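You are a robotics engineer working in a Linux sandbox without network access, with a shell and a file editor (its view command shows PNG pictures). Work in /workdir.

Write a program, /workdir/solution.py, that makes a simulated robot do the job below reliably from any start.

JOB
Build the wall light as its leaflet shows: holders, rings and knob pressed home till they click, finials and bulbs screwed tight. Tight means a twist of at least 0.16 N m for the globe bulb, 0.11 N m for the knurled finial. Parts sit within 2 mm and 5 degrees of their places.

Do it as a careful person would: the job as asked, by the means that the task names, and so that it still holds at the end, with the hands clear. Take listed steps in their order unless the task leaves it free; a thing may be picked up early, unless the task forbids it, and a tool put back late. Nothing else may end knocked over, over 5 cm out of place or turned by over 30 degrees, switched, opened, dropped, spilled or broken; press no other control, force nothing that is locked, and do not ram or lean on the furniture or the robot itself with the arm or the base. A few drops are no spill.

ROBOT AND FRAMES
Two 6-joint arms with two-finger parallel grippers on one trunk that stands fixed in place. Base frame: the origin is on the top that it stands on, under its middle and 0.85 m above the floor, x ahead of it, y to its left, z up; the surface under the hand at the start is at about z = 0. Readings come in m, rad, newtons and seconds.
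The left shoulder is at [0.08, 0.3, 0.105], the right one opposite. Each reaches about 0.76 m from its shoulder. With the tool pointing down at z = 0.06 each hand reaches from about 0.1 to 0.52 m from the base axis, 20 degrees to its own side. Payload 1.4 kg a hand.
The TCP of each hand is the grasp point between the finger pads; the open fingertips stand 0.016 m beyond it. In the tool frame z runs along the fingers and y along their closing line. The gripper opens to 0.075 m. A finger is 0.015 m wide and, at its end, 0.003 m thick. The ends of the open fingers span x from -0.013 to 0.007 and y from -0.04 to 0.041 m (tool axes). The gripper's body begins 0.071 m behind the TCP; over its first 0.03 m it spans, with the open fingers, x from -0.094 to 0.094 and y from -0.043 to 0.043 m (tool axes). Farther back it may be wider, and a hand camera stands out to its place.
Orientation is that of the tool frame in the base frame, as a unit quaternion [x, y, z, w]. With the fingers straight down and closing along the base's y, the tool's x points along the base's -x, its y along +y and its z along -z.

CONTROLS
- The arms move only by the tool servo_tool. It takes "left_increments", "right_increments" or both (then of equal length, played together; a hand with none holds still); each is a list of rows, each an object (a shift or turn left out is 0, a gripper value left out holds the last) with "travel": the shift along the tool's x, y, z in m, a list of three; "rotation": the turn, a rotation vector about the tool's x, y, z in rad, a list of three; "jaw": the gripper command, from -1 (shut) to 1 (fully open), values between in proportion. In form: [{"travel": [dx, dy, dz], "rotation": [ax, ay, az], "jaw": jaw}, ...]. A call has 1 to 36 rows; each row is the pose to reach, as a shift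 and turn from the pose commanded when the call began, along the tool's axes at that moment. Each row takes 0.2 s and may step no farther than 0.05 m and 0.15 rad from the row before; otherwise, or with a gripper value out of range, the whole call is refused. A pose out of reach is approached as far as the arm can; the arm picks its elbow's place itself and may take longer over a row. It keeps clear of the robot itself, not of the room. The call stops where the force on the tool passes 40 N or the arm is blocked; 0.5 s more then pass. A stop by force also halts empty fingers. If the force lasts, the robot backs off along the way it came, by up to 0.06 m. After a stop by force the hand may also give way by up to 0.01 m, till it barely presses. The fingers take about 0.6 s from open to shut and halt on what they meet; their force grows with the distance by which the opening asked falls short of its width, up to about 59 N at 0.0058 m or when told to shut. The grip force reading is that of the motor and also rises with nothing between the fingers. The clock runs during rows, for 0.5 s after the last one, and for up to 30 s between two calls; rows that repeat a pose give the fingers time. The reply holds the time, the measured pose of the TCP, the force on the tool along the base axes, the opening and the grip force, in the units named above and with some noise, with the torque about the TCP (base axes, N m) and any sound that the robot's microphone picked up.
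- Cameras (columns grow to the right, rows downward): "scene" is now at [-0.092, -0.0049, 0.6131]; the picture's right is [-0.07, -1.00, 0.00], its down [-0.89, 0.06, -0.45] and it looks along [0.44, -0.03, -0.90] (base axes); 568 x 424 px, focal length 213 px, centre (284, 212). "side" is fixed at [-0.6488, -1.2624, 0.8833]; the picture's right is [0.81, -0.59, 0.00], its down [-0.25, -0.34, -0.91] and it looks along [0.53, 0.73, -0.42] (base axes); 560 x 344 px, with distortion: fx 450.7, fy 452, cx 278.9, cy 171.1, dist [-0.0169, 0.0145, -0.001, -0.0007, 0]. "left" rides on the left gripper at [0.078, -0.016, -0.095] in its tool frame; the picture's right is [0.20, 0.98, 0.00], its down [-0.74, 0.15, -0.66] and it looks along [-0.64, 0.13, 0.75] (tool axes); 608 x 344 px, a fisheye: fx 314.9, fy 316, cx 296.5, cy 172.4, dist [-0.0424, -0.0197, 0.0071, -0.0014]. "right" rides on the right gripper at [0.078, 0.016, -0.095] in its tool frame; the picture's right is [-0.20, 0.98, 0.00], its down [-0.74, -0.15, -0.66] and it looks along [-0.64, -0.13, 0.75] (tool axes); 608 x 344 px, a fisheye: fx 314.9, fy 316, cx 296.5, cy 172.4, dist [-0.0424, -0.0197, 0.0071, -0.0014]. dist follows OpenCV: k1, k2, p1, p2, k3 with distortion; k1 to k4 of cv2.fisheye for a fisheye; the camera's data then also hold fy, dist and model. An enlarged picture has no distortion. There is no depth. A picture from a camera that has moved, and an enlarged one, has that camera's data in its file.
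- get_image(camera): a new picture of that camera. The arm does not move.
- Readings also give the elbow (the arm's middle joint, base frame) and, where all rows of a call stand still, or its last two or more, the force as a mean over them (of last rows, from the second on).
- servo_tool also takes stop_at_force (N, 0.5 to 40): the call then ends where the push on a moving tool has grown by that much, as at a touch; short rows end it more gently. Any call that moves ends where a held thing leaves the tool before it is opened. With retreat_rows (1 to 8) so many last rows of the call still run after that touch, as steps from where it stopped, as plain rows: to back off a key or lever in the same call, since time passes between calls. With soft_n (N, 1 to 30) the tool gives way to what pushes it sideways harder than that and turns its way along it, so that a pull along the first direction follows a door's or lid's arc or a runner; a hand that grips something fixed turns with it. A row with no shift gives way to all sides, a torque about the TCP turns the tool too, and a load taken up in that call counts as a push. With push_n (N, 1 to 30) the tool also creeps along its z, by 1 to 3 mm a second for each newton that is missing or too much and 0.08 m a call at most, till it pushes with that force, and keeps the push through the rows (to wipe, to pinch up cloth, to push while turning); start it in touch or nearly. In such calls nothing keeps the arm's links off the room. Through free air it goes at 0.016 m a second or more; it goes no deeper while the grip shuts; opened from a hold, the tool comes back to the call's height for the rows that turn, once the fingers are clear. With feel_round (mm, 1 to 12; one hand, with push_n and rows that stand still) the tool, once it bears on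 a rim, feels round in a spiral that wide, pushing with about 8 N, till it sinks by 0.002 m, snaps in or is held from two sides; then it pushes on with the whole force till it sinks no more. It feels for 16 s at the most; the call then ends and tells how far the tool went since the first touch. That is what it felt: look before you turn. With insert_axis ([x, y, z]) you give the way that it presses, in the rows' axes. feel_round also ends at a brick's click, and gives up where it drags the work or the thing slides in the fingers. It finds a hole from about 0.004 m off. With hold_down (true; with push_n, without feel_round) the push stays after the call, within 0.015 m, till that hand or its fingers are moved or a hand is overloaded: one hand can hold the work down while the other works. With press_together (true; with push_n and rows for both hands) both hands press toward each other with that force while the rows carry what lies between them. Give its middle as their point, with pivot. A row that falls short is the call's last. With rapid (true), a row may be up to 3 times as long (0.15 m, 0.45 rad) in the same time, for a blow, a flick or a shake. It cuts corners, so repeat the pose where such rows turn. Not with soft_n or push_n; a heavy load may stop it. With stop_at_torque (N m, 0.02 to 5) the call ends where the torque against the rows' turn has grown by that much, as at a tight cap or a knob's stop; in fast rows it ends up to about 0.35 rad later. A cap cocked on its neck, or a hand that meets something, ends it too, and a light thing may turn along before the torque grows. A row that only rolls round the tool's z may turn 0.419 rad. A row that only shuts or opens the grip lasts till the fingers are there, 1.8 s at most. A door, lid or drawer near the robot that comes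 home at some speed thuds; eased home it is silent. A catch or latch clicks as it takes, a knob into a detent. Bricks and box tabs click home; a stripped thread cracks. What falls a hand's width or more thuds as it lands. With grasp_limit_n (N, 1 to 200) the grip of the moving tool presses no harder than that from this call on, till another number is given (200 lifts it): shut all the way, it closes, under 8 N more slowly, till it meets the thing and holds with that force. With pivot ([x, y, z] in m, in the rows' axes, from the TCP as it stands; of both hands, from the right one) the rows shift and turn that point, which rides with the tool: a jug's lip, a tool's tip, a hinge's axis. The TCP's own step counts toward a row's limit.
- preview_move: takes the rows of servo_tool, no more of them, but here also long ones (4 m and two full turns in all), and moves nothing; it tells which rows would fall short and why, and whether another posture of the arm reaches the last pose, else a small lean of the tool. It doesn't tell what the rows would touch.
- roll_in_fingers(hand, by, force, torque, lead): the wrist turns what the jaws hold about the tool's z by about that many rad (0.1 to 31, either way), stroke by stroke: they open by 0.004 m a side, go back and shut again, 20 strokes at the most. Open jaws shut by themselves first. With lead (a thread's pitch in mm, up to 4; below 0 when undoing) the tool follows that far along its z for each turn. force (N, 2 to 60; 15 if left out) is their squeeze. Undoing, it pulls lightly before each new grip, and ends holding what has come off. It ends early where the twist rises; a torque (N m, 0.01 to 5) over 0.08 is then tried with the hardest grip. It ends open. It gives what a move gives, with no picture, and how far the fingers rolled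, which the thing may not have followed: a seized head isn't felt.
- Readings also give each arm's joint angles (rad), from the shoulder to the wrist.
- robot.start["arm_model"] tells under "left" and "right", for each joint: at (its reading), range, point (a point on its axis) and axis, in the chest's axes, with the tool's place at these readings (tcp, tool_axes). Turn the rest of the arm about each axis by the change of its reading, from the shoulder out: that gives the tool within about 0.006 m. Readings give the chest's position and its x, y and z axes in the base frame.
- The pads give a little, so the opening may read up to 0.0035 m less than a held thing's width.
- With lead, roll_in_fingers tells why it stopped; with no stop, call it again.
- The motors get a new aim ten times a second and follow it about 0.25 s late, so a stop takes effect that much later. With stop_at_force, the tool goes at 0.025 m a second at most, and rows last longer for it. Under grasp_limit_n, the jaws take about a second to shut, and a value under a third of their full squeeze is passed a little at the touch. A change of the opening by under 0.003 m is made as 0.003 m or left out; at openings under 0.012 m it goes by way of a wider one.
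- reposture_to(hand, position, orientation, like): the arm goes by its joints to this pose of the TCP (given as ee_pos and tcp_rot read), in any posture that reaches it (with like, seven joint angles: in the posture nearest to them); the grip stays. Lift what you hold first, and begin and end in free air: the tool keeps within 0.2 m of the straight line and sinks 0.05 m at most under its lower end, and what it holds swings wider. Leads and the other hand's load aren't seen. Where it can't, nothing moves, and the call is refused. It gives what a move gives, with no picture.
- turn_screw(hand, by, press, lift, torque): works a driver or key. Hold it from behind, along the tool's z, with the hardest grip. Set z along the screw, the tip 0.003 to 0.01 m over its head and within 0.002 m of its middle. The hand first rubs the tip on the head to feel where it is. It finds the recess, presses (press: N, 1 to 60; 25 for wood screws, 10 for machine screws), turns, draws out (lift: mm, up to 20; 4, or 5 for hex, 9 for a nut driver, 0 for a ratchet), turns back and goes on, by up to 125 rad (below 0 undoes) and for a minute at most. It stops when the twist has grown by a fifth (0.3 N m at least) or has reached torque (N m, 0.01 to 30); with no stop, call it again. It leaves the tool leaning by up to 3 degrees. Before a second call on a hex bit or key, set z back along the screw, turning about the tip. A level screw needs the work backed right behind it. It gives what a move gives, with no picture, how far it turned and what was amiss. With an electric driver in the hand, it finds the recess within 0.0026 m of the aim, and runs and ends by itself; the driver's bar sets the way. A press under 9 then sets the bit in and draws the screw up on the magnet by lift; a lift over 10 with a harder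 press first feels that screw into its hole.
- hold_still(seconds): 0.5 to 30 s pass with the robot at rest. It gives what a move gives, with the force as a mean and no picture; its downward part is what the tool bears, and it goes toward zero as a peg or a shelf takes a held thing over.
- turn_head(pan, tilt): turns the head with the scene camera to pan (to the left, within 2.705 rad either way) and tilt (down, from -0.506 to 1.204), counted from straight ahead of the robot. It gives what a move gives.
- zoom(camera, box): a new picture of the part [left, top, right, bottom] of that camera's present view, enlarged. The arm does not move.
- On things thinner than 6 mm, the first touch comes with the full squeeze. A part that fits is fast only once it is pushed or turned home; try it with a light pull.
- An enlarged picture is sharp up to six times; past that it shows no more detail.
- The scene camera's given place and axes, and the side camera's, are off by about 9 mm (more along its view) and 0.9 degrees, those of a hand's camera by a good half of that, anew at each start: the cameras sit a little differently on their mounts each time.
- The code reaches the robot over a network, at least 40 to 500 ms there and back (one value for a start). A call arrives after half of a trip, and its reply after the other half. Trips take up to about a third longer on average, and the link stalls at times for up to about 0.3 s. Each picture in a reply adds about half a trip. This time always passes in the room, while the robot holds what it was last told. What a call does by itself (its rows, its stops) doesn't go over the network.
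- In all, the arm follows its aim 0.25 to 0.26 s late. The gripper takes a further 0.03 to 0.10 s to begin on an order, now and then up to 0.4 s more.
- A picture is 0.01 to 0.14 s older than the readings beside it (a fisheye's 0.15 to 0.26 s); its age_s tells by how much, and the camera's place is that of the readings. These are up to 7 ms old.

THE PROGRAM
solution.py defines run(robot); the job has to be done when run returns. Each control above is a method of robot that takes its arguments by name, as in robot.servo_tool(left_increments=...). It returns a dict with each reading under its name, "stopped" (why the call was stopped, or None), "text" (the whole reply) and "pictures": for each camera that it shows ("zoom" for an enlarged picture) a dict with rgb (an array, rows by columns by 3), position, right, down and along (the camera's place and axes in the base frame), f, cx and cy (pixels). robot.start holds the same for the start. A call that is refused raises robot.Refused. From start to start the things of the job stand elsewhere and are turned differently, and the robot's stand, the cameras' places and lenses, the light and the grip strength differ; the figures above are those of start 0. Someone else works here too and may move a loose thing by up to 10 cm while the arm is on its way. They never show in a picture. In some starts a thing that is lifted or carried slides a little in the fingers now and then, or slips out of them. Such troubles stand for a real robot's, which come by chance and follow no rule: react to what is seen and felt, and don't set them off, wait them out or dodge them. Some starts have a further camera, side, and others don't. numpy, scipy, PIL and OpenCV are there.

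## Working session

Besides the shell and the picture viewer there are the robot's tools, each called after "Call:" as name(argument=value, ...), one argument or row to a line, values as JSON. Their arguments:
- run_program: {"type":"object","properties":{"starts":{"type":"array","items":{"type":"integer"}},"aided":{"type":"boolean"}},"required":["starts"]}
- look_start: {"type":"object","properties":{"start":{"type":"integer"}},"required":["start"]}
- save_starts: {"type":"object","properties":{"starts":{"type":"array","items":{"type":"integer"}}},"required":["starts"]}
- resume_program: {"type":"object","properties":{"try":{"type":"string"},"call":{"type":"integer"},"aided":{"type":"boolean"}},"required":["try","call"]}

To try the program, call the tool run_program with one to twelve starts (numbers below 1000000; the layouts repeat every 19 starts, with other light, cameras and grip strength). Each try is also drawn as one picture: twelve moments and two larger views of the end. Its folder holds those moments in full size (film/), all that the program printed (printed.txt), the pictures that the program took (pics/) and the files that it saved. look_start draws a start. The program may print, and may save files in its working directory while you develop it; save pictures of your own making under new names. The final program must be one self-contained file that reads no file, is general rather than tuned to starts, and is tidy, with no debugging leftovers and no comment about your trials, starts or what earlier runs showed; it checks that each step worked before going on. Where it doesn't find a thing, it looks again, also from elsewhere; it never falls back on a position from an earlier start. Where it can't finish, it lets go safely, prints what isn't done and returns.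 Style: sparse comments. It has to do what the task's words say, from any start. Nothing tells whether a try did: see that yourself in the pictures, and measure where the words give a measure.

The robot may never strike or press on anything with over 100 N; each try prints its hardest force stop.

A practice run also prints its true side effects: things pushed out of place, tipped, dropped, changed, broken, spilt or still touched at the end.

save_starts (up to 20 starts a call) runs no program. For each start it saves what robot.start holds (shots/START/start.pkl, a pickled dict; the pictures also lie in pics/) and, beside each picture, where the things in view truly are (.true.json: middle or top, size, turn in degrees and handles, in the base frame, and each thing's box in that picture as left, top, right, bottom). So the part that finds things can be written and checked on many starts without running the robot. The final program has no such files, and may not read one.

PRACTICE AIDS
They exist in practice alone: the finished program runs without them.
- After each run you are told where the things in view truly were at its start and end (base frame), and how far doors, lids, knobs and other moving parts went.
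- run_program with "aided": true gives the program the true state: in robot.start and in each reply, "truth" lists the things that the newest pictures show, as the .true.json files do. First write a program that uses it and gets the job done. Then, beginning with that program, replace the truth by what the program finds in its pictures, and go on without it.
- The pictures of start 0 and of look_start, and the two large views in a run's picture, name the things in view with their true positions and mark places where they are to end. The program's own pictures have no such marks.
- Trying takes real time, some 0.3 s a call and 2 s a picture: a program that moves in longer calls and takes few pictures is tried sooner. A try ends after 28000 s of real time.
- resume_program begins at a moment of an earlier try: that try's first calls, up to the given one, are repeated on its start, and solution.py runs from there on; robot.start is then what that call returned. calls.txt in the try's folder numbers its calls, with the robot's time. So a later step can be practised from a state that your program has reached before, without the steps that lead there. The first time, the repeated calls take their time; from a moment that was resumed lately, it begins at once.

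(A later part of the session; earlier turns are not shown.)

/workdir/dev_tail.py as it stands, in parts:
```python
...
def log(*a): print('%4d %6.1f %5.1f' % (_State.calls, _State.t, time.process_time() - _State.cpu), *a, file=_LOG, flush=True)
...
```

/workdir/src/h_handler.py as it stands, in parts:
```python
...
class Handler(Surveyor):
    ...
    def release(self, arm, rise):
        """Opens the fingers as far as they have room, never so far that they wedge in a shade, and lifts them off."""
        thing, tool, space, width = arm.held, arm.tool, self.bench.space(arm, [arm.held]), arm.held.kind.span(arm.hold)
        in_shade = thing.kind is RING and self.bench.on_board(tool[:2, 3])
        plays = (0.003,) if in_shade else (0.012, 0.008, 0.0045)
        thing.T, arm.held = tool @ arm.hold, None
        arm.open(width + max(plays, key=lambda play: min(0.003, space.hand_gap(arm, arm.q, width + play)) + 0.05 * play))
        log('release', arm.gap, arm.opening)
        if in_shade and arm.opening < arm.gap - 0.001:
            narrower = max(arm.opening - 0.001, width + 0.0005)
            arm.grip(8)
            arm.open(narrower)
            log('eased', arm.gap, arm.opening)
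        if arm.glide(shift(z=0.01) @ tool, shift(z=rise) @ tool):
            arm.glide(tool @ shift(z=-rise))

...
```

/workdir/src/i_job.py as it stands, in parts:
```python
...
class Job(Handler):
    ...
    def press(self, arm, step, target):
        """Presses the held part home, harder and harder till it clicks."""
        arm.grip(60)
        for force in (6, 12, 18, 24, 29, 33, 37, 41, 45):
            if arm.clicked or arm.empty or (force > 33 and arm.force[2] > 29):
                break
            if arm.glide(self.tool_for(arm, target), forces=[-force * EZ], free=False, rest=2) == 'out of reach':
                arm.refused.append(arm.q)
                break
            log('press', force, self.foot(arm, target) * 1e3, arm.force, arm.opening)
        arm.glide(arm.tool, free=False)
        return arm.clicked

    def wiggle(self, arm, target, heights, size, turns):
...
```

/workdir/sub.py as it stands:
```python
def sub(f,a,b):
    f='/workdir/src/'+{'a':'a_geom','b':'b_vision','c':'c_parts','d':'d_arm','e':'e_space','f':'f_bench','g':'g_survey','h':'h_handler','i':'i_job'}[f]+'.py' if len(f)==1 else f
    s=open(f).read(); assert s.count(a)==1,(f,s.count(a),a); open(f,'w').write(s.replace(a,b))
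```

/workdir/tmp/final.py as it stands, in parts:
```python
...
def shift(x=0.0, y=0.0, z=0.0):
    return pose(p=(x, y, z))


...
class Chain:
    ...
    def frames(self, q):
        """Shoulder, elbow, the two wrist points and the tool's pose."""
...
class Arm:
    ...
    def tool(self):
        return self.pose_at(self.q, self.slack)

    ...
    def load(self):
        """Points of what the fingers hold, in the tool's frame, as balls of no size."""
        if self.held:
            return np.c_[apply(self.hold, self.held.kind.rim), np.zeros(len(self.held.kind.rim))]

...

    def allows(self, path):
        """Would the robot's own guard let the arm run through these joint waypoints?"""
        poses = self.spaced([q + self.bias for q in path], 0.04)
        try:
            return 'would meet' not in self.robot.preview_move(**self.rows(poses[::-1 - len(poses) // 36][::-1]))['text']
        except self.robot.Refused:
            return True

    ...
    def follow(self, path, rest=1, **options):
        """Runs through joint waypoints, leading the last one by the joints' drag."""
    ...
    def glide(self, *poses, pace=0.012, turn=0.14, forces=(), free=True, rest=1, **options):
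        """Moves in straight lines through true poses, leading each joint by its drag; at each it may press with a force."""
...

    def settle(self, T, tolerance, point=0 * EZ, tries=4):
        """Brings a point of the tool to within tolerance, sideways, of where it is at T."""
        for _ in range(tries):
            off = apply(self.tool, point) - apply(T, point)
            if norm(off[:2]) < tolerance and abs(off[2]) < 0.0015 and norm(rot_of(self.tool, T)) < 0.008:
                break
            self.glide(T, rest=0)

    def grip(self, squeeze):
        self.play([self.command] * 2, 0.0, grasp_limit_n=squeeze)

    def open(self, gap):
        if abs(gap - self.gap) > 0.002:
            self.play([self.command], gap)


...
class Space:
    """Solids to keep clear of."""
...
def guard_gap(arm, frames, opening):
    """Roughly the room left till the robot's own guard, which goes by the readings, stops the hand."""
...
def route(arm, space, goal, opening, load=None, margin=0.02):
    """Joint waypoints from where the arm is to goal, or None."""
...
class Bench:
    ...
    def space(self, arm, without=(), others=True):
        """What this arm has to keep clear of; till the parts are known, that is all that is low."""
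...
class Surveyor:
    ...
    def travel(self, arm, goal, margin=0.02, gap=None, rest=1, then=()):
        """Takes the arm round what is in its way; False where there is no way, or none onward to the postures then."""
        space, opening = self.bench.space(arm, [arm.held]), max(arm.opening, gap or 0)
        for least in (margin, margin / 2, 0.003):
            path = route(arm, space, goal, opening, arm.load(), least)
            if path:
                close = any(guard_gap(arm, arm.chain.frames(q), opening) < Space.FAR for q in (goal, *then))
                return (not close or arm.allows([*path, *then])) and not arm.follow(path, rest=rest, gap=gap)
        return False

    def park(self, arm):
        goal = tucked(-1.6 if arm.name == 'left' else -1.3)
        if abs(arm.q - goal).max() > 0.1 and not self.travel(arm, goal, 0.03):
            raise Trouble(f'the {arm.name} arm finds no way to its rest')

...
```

View /workdir/tmp/a.png

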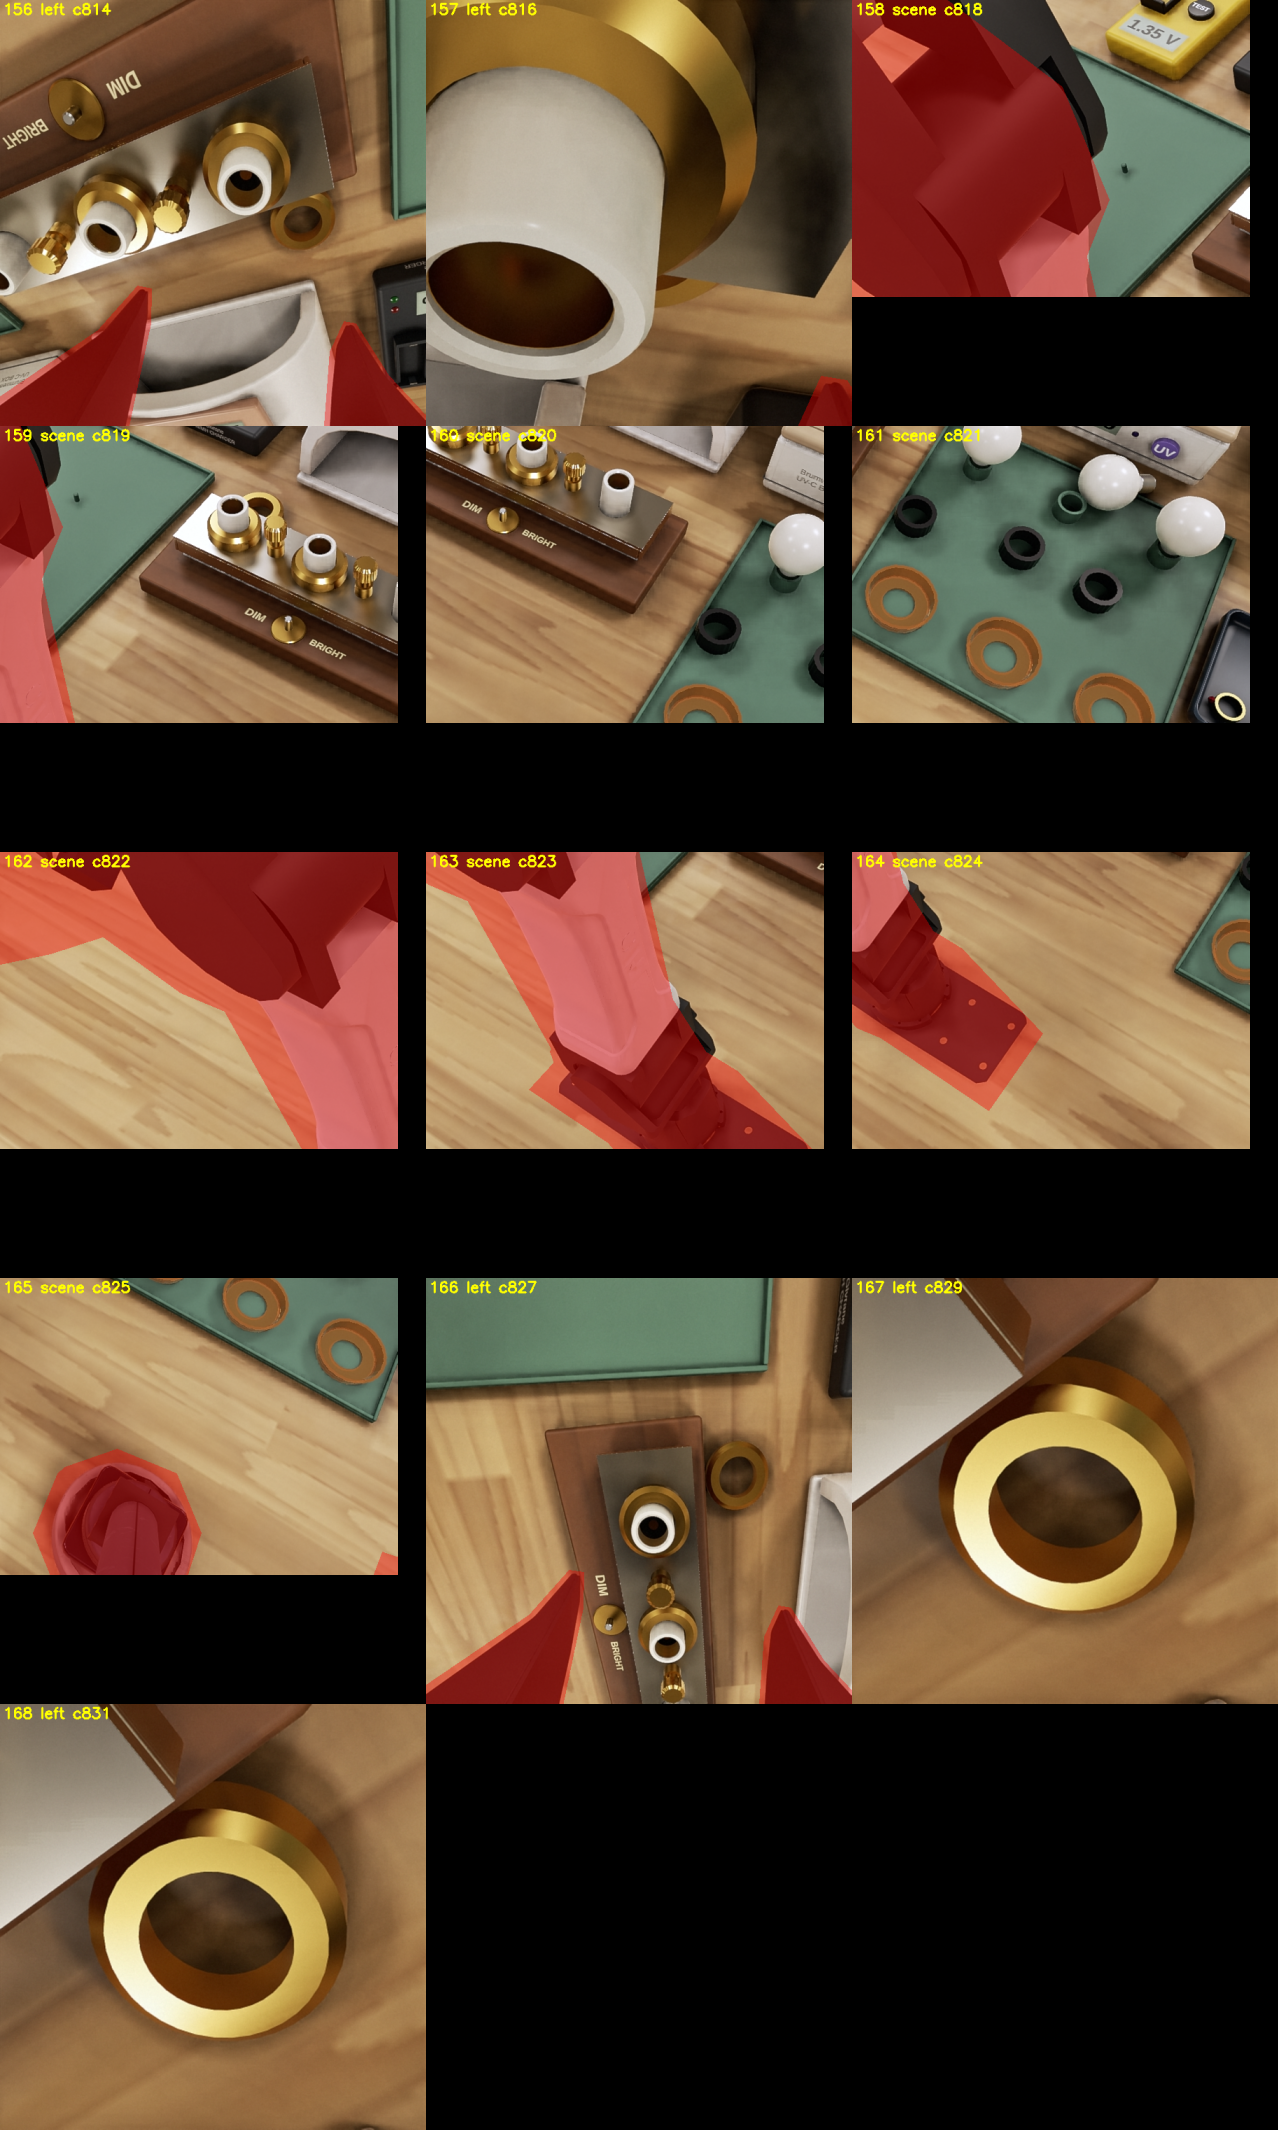

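```bash
cd /workdir && for d in runs/03[147]_* runs/04[2345]_*; do x=$(grep LOST $d/log.txt | awk '{printf "%s@%d ",$5,$2}'); [ -n "$x" ] && echo $(basename $d) $x; done; sed -n 1,300p src/c_parts.py
```

```text
031_start20 holder@248
031_start23 ring@1410
034_start48 finial@473 finial@1009
034_start57 finial@1002
037_start59 holder@393
037_start63 rosette@1534
037_start67 finial@516
037_start68 rosette@1278
042_start79 bulb@2461
043_start40 plate@462
043_start86 holder@199 holder@342
043_start93 holder@214 holder@517
044_start109 holder@253
044_start46 holder@385
044_start97 holder@450
045_start103 finial@1063
045_start104 holder@202 holder@383
045_start110 holder@357
045_start111 holder@216 holder@322 holder@381 rosette@1671
045_start123 finial@516


# ------------------------------------------------------------------- parts

MM = 0.001
SEATS, STUDS, SHAFT = [(x, 0.013) for x in (-0.08, 0.0, 0.08)], [(x, 0.013) for x in (-0.04, 0.04)], (0.0, -0.033)
TRAY_FLOOR, SLAB_TOP, SEAT_FLOOR, SEAT_TOP, SHAFT_TOP = 0.005, 0.02, 0.0225, 0.032, 0.0345
BOX_TOP, PLATE_TOP, STUD_TOP, HOLDER_TOP = 0.041, 0.044, 0.053, 0.0732


def mm(*v):
    return np.array(v, float) * MM


def board_shape(covered=False):
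    s = Shape().block(mm(-135, -50, 4), mm(135, 50, 18)).block(mm(-133, -48, 2), mm(133, 48, 20))
    for e in (-75, -45, -15, 15, 45, 75):
        out, up = 0.002 * math.cos(e * RAD), 0.002 * math.sin(e * RAD)
        s.oblong(0.133 + out, 0.048 + out, (0.018 if e > 0 else 0.004) + up, -GREEN, trim=0.006,
                 between=((e - 15) * RAD, (e + 15) * RAD))
    s.circle(0.0138, 0.0218, GREEN, SHAFT).oblong(0.116, 0.024, 0.0204, BLUE, 0.013)
    if covered:
        return s.block(mm(-116, -11, 0), mm(116, 37, 41))
    s.oblong(0.116, 0.024, BOX_TOP, BLUE, 0.013).oblong(0.113, 0.021, BOX_TOP, -BLUE, 0.013)
    for y in (-9.5, 35.5):
        s.block(mm(-116, y - 1.5, 0), mm(116, y + 1.5, 41))
    for x in (-114.5, 114.5):
        s.block(mm(x - 1.5, -11, 0), mm(x + 1.5, 37, 41))
    for at in SEATS:
        s.circle(0.016, SEAT_TOP, -GREY, at).circle(0.0132, SEAT_TOP, GREY, at).tube(0.0132, 0.016, 0, SEAT_TOP, at)
        s.circle(0.0078, SEAT_FLOOR, WARM, at, 32).circle(0.0051, SEAT_FLOOR, -WARM, at, 24)
    return s


def finger_shape(gap):
    s = Shape()
    for k in (-1, 1):
        p = lambda x, y, z: (x * MM, k * (y * MM + gap / 2), z * MM)
        s.line(p(6, 2.94, 12.8), p(5.9, 7.63, -13.2), -k * EY, -GREY, 0.0011)
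        s.line(p(5.9, 7.63, -13.2), p(5.9, 19.2, -40.8), -k * EY, -GREY, 0.0011)
        s.line(p(6, -0.28, 12.8), p(4.7, 2.16, -40.8), k * EY, -GREY, 0.0013, k * EY)
        s.line(p(5, -0.28, 13.8), p(-7.3, -0.41, 10.9), k * EY, -GREY, 0.0011, -k * EY)
        s.line(p(-7.3, -0.41, 10.9), p(-49.5, 2.42, -30.8), k * EY, -GREY, 0.002, -k * EY)
        s.line(p(6, 0.2, 13.8), p(6, 2.4, 13.8), -EZ, -GREY, 0.0003)
    return s


def finger_hulls(gap):
    """The corners of convex pieces that cover the fingers."""
    levels = [(15, -9, -1.2, 3.8), (-13, -33, -0.2, 8.6), (-60, -80, 1.5, 29)]
    return [np.array([(x * MM, k * (y * MM + gap / 2), z * MM) for z, back, inner, outer in levels[i:i + 2]
                      for x in (back, 6.5) for y in (inner, outer)]) for i in (0, 1) for k in (-1, 1)]


class Kind:
    """A round part: z runs up its axis from its foot and drums (r, low, high) bound it. It is taken at the height
    grip, where it is width wide, with the fingertips one of the depths beyond that."""

    def __init__(self, name, count, tint, shape, drums, grip, width, depths, bore=0.0, lies=(), squeeze=30):
        self.name, self.count, self.tint, self.squeeze, self.lies = name, count, tint, squeeze, lies
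        self.shape = self.outside = shape
        self.drums, self.depths, (self.grip, self.width, self.bore) = mm(*drums), mm(*depths), mm(grip, width, bore)
        self.radius, self.height = self.drums[:, 0].max(), self.drums[:, 2].max()
        self.middle = self.grip if name in ('bulb', 'finial') else self.height / 2
        around = np.array([heading(a) for a in np.arange(16) * math.pi / 8])
        self.rim = np.concatenate([r * around + EZ * z for r, low, high in self.drums for z in (low, high)])
        self.flesh = ((self.radius + self.bore) / 2 * around + EZ * self.height * 0.7 if bore else
                      np.concatenate([0.4 * r * around[::4] + EZ * (low + s * (high - low))
                                      for r, low, high in self.drums for s in (0.3, 0.7) if r > 0.5 * self.radius]))

    def resting(self, xy, floor, tilt=0.0, yaw=0.0):
        """Its pose on a floor, with its middle over xy."""
        T = along_axis(heading(yaw) * math.sin(tilt) + EZ * math.cos(tilt), (*xy, 0)) @ shift(z=-self.middle)
        return shift(z=floor - apply(T, self.rim)[:, 2].min()) @ T

    def centre(self, T):
        return apply(T, EZ * self.middle)

    def span(self, hold):
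        """How wide it is between the fingers, where it is at hold in the tool's frame."""
        return self.height if abs(hold[1, 2]) > 0.9 else self.width

    def spread(self, T, side, up, turn, tilt):
        """Twists for a shift, a turn about the vertical and a tilt, all about its middle."""
        return adjoint(inv(T) @ pose(p=self.centre(T))) * vec(side, side, up, tilt, tilt, turn)


def holder_shape(cue):
    s = Shape().outline(mm((0, 0), (11.2, 0), (12.5, 1.3), (12.5, 49.4), (11.7, 51), (0, 51)), cue)
    return s.circle(0.00875, 0.05, -BLUE, n=42, face=1).tube(0, 0.0125, 0.0013, 0.049)


def bulb_shape(cue):
    a = np.linspace(-1.03, math.pi / 2, 12)
    s = Shape().outline(mm((8.7, 18.9), (12.3, 29.4)), cue).outline(np.c_[0.024 * np.cos(a), 0.05 + 0.024 * np.sin(a)], cue)
    s.circle(0.0087, 0.0189, ANY, n=30, side=1).outline(mm((0, 0), (4.4, 0), (8.25, 2.15), (8.25, 18)), ANY, step=0.002)
    return s.ball(0.0238, 0.05).tube(0, 0.0082, 0.0025, 0.03)


def plate_shape():
    s = Shape().oblong(0.12, 0.028, 0.016, ANY).block(mm(-120, -28, 0), mm(120, 28, 16))
    for x in (-0.08, 0, 0.08):
        s.circle(0.0131, 0.016, ANY, (x, 0), 60)
    return s.circle(0.0032, 0.016, ANY, (-0.04, 0), 16).circle(0.0032, 0.016, ANY, (0.04, 0), 16)


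HOLDER = Kind('holder', 3, 'white', holder_shape(BLUE), [(12.5, 0, 51)], 38, 25, (10, 7, 4), lies=(90,))
FINIAL = Kind('finial', 2, 'shiny', Shape().outline(mm((0, 0), (6.9, 0), (6.9, 10), (4.9, 10), (4.9, 19.2), (8.85, 19.6),
                                                       (8.85, 30), (6.7, 32), (0, 32)), WARM, step=0.0008)
              .circle(0.00885, 0.03, ANY, n=40, side=1).tube(0, 0.0069, 0, 0.01).tube(0, 0.0049, 0, 0.032)
              .tube(0, 0.0088, 0.02, 0.03), [(7, 0, 10), (5, 10, 19), (9, 19, 32)], 25, 17.7, (6, 4, 2.5), lies=(84,))
ROSETTE = Kind('rosette', 3, 'shiny', Shape().outline(mm((0, 0), (21.95, 0), (21.95, 8.7), (19.1, 11.9), (0, 11.9)), WARM)
               .circle(0.02195, 0.0087, ANY, n=80, side=1).circle(0.0131, 0.0119, ANY, n=60, face=1)
               .tube(0.0131, 0.02195, 0, 0.0087), [(22, 0, 12)], 5.5, 44, (3.5, 2, 0.5), bore=13.1)
SHADE = Kind('shade', 3, 'amber', Shape().outline(mm((0, 0), (25, 0), (29, 13.2), (0, 13.2)), ORANGE)
             .circle(0.0132, 0, -ORANGE, n=60, side=-1).circle(0.0132, 0.002, -ORANGE, n=60, side=1),
             [(26.2, 0, 5), (27.7, 5, 10), (29, 10, 14)], 12, 58, (8, 6, 4), bore=13.2, squeeze=14)
RING = Kind('ring', 3, 'black', Shape().outline(mm((0, 0), (16.85, 0), (16.85, 15.8), (0, 15.8)), -GREY)
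            .circle(0.0128, 0.0158, ANY, n=60, face=1).circle(0.01685, 0.0158, ANY, n=70, side=1)
            .tube(0.0128, 0.01685, 0, 0.0158), [(17, 0, 16)], 11, 33.7, (4.5, 3, 1.5), bore=12.8)
BULB = Kind('bulb', 3, 'white', bulb_shape(BLUE), [(8, 0, 17), (11, 17, 28), (18, 29, 66), (22.5, 41.5, 58.5), (24, 49, 51),
                                                   (9, 60, 73)], 50, 48, (13, 9, 6), lies=(71, 90), squeeze=18)
KNOB = Kind('knob', 1, 'black', Shape().outline(mm((0, 0), (10.88, 0), (10.88, 17.4), (9.4, 18.9), (0, 18.9)), -GREY, step=0.0008)
            .circle(0.01088, 0.0174, ANY, n=50, side=1).circle(0.0094, 0.0189, ANY, n=50, side=1)
            .circle(0.0045, 0, ANY, n=30, face=-1).tube(0, 0.0108, 0, 0.0174), [(11, 0, 19)], 11, 21.8, (6, 4, 2),
            lies=(90,), squeeze=50)
PLATE = Kind('plate', 1, None, plate_shape(), [(28, 0, 16)], 10, 56, (6, 4), squeeze=35)
CUP = Shape().circle(0.0118, 0.0153, GREY, n=60, side=1).circle(0.0089, 0.0153, -GREY, n=50).tube(0.0089, 0.0118, 0, 0.0153)
SHADE.outside = Shape().outline(mm((25, 0), (29, 13.2), (0, 13.2)), ORANGE).tube(0.0132, 0.025, 0, 0.002).tube(0.025, 0.026, 0, 0.012)
BULB.outside, HOLDER.outside = bulb_shape(ANY), holder_shape(ANY).circle(0.0117, 0.051, ANY, face=1)
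HOLDER.flesh = np.array([0.011 * heading(a) + EZ * z for a in range(6) for z in (0.012, 0.025, 0.038)])
SHADE.flesh = np.array([r * heading(a) + EZ * z for a in range(19) for r, z in mm((21, 10), (28.2, 13))])
PLATE.rim = mm(*[(x, y, z) for x in range(-120, 121, 15) for y in (-28, 28) for z in (0, 16)])
ROUND_KINDS = SHADE, BULB, RING, ROSETTE, HOLDER, FINIAL, KNOB
BOARD = board_shape()
SHEET = Shape().block(mm(-120, -28, 12.7), mm(120, 28, 16.3), [(mm(x, 0), 0.0122) for x in (-80, 0, 80)])
MOUTHS = functools.reduce(lambda s, at: s.circle(0.00875, HOLDER_TOP - MM, -BLUE, at, 60).circle(0.0117, HOLDER_TOP, ANY, at, 60),
                          SEATS, Shape())
# tilts in degrees, and into how many directions each is tried
TUMBLES = (0, 1), (22, 6), (45, 10), (68, 14), (90, 16), (112, 14), (135, 10), (158, 6), (180, 1)
# half sizes and posts (x, y, radius, height) of the tray with the pegs and the tray with the cups
TRAYS = [(mm(125, 135), mm((29, -40, 2, 9), (29, 40, 2, 9))), (mm(125, 125), mm(*[(79, y, 12, 16) for y in (-84, 0, 84)]))]


def share(view, tint, points):
    uv = view.project(points)
    ij = uv[view.usable(uv)].round().astype(int)
    return view.tint(tint)[ij[:, 1], ij[:, 0]].mean() if len(ij) else 0.0


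def silhouette(view, kind, T):
    return cv2.convexHull(view.project(apply(T, kind.rim)).clip(-4000, 4000).astype(np.int32))


def colour_score(view, kind, T):
    """Is the part's colour there, and does it end where the part does?"""
    if not kind.tint:
        return 1.0
    centre = kind.centre(T)
    sight = unit(centre - view.T[:3, 3])
    flat = apply(T, kind.rim) - centre
    flat -= np.outer(flat @ sight, sight)
    ways = apply(along_axis(sight, 0), [heading(a) for a in np.arange(24) * math.pi / 12])
    halo = centre + ways * ((ways @ flat.T).max(1) + 0.004)[:, None]
    inside, outside = share(view, kind.tint, apply(T, kind.flesh)), share(view, kind.tint, halo)
    return min(1, (0.5 if kind is SHADE else 0.2) + 1.3 * inside) * min(1, 1.25 - outside)


def slide(view, shape, T, reach):
    """The best edge score of a shape near T, and the picture shift that gives it."""
    trace = Trace(view, shape, inv(view.T) @ T, clip=False)
    if not len(trace.uv):
        return 0.0, vec(0, 0)
    pick = np.linspace(0, len(trace.uv) - 1, 70).astype(int)
    ways = np.round(np.arctan2(trace.normal[pick, 1], trace.normal[pick, 0]) / (math.pi / 8)).astype(int) % 16
    n = int(reach / 2) + 1
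    total = np.zeros((2 * n + 1, 2 * n + 1), np.int32)
    for (u, v), way, cue in zip(((trace.uv[pick] + 1) / 2).astype(int) - n, ways, trace.cues[pick]):
        patch = view.response(cue, 2)[way, max(v, 0):max(0, v + 2 * n + 1), max(u, 0):max(0, u + 2 * n + 1)]
        total[max(-v, 0):max(-v, 0) + patch.shape[0], max(-u, 0):max(-u, 0) + patch.shape[1]] += patch
    v, u = np.unravel_index(cv2.blur(total, (2, 2)).argmax(), total.shape)
    return total[v, u] / (255 * len(pick)), 2 * vec(u - n - 0.5, v - n - 0.5)


def right_way_up(view, kind, T):
    """A holder has a dark hole in its top, a knob in its foot: 1 if T agrees, -1 if not, 0 if no end is in sight."""
    radii = mm(3, 6, 9.5) if kind is HOLDER else mm(1.5, 6, 7)
    for end, z in ((1, kind.height - 0.001), (-1, 0.001)):
        face = view.project(apply(T, [[EZ * z + r * heading(a) for a in range(19)] for r in radii]))
        sight = view.T[:3, 3] - apply(T, EZ * z)
        facing = end * T[:3, 2] @ unit(sight)
        if facing > 0.24 and facing * view.f / norm(sight) > 450 and view.usable(face).mean() > 0.7:
            tones = sample(view.tone(), face).mean(2)
            if kind is KNOB:
                return -end if np.median(tones[1:]) - np.median(tones[0]) > 0.22 else end
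            return end if np.subtract(*np.percentile(tones[view.usable(face)], (85, 15))) > 0.3 else -end
    return 0


def axis_hidden(view, kind, T):
    """Does a bulb's globe hide its neck, so that the view does not tell where it points?"""
    return kind is BULB and (Trace(view, kind.shape, inv(view.T) @ T).points[:, 2] < 0.03).sum() < 16


def rest_fit(view, kind, T, side=0.002, tries=300, among=None):
    """The fit of a part that rests near T, with a score that also counts its colour.
    With among, the shapes and poses of what it has fallen on, it may be askew and at another height."""
    lying = abs(T[2, 2]) < 0.9
    tilt = 0.15 if among else (0.15 if kind is BULB else 0.06) if lying else 0.05 if kind is BULB else 0.004
    turn = 0.15 if lying or among else 0.03 if kind is PLATE else 1e-4
    if axis_hidden(view, kind, T):
        tilt = turn = 0.002
    cover = [(shape, inv(view.T) @ S) for shape, S in among or [(CUP, T)] * (kind is BULB and not lying)]
    fit = find(view, kind.shape, T, kind.spread(T, side, side if among else 0.0015, turn, tilt), cover, tries, best=2)
    end = right_way_up(view, kind, fit.T) if fit and kind in (HOLDER, KNOB) else 1
    if end < 0 or (fit and kind is RING and fit.T[2, 2] < 0):
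        T = fit.T @ shift(z=kind.height) @ pose(rot(EX * math.pi))
        fit = find(view, kind.shape, T, kind.spread(T, 0.001, 0.0015, turn / 5, tilt / 2), cover, 0)
    if fit:
        vague = (lying or bool(among)) and axis_hidden(view, kind, fit.T)
        fit.kind, fit.sure, fit.askew = kind, end != 0 and not vague, bool(among)
        fit.score = fit.quality * colour_score(view, kind, fit.T) * (0.8 if vague else 0.88 if kind is KNOB and lying else 1)
        for shape, S in among or ():
            body = apply(inv(S) @ fit.T, 0.8 * kind.rim + 0.2 * kind.middle * EZ)
            fit.score *= max(0, 1 - 2 * (shape.hides(body, body + 1e-4) | (body[:, 2] < -0.003)).mean())
    return fit


def spot(view, kind, floor, allowed, taken, most=8, among=None):
    """Fits of the parts of a kind in a view; floor(xy) is the height they rest on, allowed(xy) where they may be."""
    k = max(1, int(view.scale / 1250))
    small = view.layers.setdefault(k, view.reduced(k))
    grid = np.stack(np.meshgrid(*(np.arange(0, n, 4) for n in small.size)), -1)
    region = allowed(small.on_level(grid, min(kind.radius, kind.middle))[..., :2]) & (small.rays(grid) @ small.T[2, :3] < 0)
    region = cv2.resize(region.astype(np.uint8), small.blocked.shape[::-1], interpolation=cv2.INTER_NEAREST)
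    mask = (small.tint(kind.tint) * region * (small.blocked == 0)).astype(np.float32)
    for other, T in taken:
        cv2.fillConvexPoly(mask, silhouette(small, other, T), 0)
        cv2.polylines(mask, [silhouette(small, other, T)], True, 0, 5)
    size = small.scale * max(kind.radius, 0.4 * kind.height if kind is not BULB else 0)
    turns = 8 if kind is KNOB else 16
    postures = [(t * RAD, n * 2 * math.pi / turns, 0) for t in kind.lies for n in range(turns)]
    if among:
        postures = [(t * RAD, n * 2 * math.pi / turns, up) for t, turns in TUMBLES for n in range(turns) for up in (0, 0.02)]

    def placed(uv, tilt, yaw, up):
        bulk, level = apply(kind.resting((0, 0), 0, tilt, yaw), EZ * (kind.middle - 0.007 * (kind is FINIAL))), 0.003
        for _ in range(2):
            level = floor(small.on_level(uv, bulk[2] + level)[:2]) + up
        return kind.resting((small.on_level(uv, bulk[2] + level) - bulk)[:2], level, tilt, yaw)

    found, apart = [], np.clip(1.6 - 2 * cv2.blur(mask, (int(6 * size) | 1,) * 2), 0.2, 1)
    for _ in range(most):
        density = cv2.blur(cv2.blur(mask, (int(1.6 * size) | 1,) * 2), (int(size) | 1,) * 2)
        _, peak, _, uv = cv2.minMaxLoc(density * apart)
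        if peak < 0.12:
            break
        trials = [(*slide(small, kind.shape, placed(uv, *p), 0.7 * size + 4), p) for p in [(0, 0, 0)] + postures]
        trials = [t for t in trials[:1] + sorted(trials[1:], key=lambda t: -t[0])[:8 if among else 3] if t[0] > 0.3]
        fits = [rest_fit(small, kind, placed(uv + move, *p), *(0.006, 1000, among) * bool(among)) for _, move, p in trials]
        fits = [f for f in fits if f and f.score > 0.35 and allowed(kind.centre(f.T)[:2])]
        fits = [rest_fit(view, kind, f.T, 0.003 if among else 0.001, 0, among) if k > 1 else f for f in fits]
        fit = max(filter(None, fits), key=lambda f: f.score, default=None)
        cv2.circle(mask, uv, int(0.9 * size), 0, -1)
        if fit and fit.score > 0.35:
            cv2.fillConvexPoly(mask, silhouette(small, kind, fit.T), 0)
            cv2.polylines(mask, [silhouette(small, kind, fit.T)], True, 0, 5)
            found.append(fit)
    return found


def plan_match(view, channels, z, patches, yaws, best=3, near=None):
    """Poses at which a pattern of (channel, worth, x, y, half x, half y) patches best matches the bench seen from above."""
    cell = 0.004
    xs, ys = np.arange(-0.05, 0.62, cell), np.arange(-0.8, 0.95, cell)
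    cells = np.stack(np.meshgrid(xs, ys, [z], indexing='ij'), -1)[:, :, 0]
    uv = view.project(cells)
    maps = [np.where(view.usable(uv), sample(c.astype(np.float32), uv), np.float32(0.4)) for c in channels]
    offsets = np.stack(np.meshgrid(*[np.arange(-42, 43) * cell] * 2, indexing='ij'), -1)
    inside = (cells[..., 0] > 0.12) & (cells[..., 0] < 0.46) & (near(cells[..., :2]) if near else True)
    found = []
    for yaw in yaws:
        local, kernels = offsets @ rot(EZ * yaw)[:2, :2], np.zeros((len(maps), 85, 85), np.float32)
        for channel, worth, x, y, half_x, half_y in patches:
            patch = (abs(local - (x, y)) <= (half_x, half_y)).all(-1)
            kernels[channel] += worth * patch / patch.sum()
        _, value, _, (j, i) = cv2.minMaxLoc(sum(cv2.filter2D(m, -1, k) for m, k in zip(maps, kernels)), np.uint8(inside))
        found.append((value, shift(xs[i], ys[j]) @ spin(yaw)))
    return [T for _, T in sorted(found, key=lambda f: -f[0])[:best]]


def board_guesses(view):
    bare = view.tint('wood') | view.tint('green')
    channels = bare, view.tint('white'), ~(bare | view.tint('white') | view.tint('black'))
    patches = [(0, -1, 0, 0, 0.133, 0.048), (1, 1, 0, 0.013, 0.115, 0.022), (2, 1, 0, -0.033, 0.13, 0.014),
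               (2, 0.25, 0.126, 0, 0.007, 0.046), (2, 0.25, -0.126, 0, 0.007, 0.046),
               (0, 0.3, 0, -0.068, 0.13, 0.01), (0, 0.3, 0, 0.068, 0.13, 0.01)]
    return plan_match(view, channels, 0.026, patches, np.arange(0, 360, 6) * RAD, 6)
```

```bash
cd /workdir && grep -n "hand_balls\|HAND\b" src/*.py && python3 - <<'EOF'
exec(open('sub.py').read())
# A: unload fully after pressing
sub('i',"""        arm.glide(arm.tool, free=False)
        return arm.clicked
""","""        arm.let_up()
        return arm.clicked
""")
sub('d',"""    def settle(self, T, tolerance""","""    def let_up(self):
        \"\"\"Stops pressing; in two steps, since the readings change as the links unbend.\"\"\"
        for _ in range(2):
            self.glide(self.tool, free=False)

    def settle(self, T, tolerance""")
# B
sub('h',"""        if in_shade and arm.opening < arm.gap - 0.001:
            narrower = max(arm.opening - 0.001, width + 0.0005)
            arm.grip(8)
            arm.open(narrower)
            log('eased', arm.gap, arm.opening)
""","""        if in_shade and arm.opening < arm.gap - 0.0006:
            arm.settle(tool, 0.001, tries=2)
            log('eased', arm.gap, arm.opening)
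""")
sub('h',"log('release', arm.gap, arm.opening)","log('release', arm.gap, arm.opening, (arm.tool[:3, 3] - tool[:3, 3]) * 1e3)")
# C, D
sub('g',"""        space, opening = self.bench.space(arm, [arm.held]), max(arm.opening, gap or 0)
        for least in (margin, margin / 2, 0.003):
            path = route(arm, space, goal, opening, arm.load(), least)
            if path:
                close = any(guard_gap(arm, arm.chain.frames(q), opening) < Space.FAR for q in (goal, *then))
                return (not close or arm.allows([*path, *then])) and not arm.follow(path, rest=rest, gap=gap)
        return False
""","""        space, opening = self.bench.space(arm, [arm.held]), max(arm.opening, gap or 0)
        for least, lift in ((margin, 0), (margin / 2, 0), (0.003, 0), (0.003, 0.03)):
            if lift and arm.tool[2, 3] < 0.1:
                arm.glide(shift(z=lift) @ arm.tool)
            path = route(arm, space, goal, opening, arm.load(), least)
            if path:
                close = any(guard_gap(arm, arm.chain.frames(q), opening) < Space.FAR for q in (goal, *then))
                return (not close or arm.allows([*path, *then], gap)) and not arm.follow(path, rest=rest, gap=gap)
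        return False
""")
sub('d',"""    def allows(self, path):
        \"\"\"Would the robot's own guard let the arm run through these joint waypoints?\"\"\"
""","""    def allows(self, path, gap):
        \"\"\"Would the robot's own guard let the arm run through these joint waypoints? It takes the fingers as they stand.\"\"\"
        if gap is not None and gap < self.gap:
            self.open(gap)
""")
sub('g',"""        if abs(arm.q - goal).max() > 0.1 and not self.travel(arm, goal, 0.03):
""","""        if abs(arm.q - goal).max() > 0.1 and not any(self.travel(arm, goal, 0.03) for _ in range(3)):
""")
EOF
python3 - <<'EOF'
import pickle
st=pickle.load(open('/workdir/shots/0/start.pkl','rb'))
for n in ('left','right'): print(n,-st['arm_model'][n]['axis'][0][2])
EOF
```

```text
src/e_space.py:33:HAND = mm(*[(x, y, -86, 15) for x in (-80, -56, -32, -8) for y in (-29, 0, 29)],
src/e_space.py:72:        balls = hand_balls(T, opening, load)
src/e_space.py:73:        hand, fingers = balls[:len(HAND)], balls[len(HAND):]
src/e_space.py:78:def hand_balls(T, opening, load=None):
src/e_space.py:80:    balls = np.concatenate([HAND, tips, tips * (1, -1, 1, 1)] + ([] if load is None else [load]))
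src/e_space.py:95:    balls, upper = hand_balls(T, opening), elbow - shoulder
src/f_bench.py:85:                view.block(apply(T, np.r_[HAND[:, :3], mm((0, 45, 10), (0, -45, 10))]), 0.028)
left 1.0
right -1.0
```

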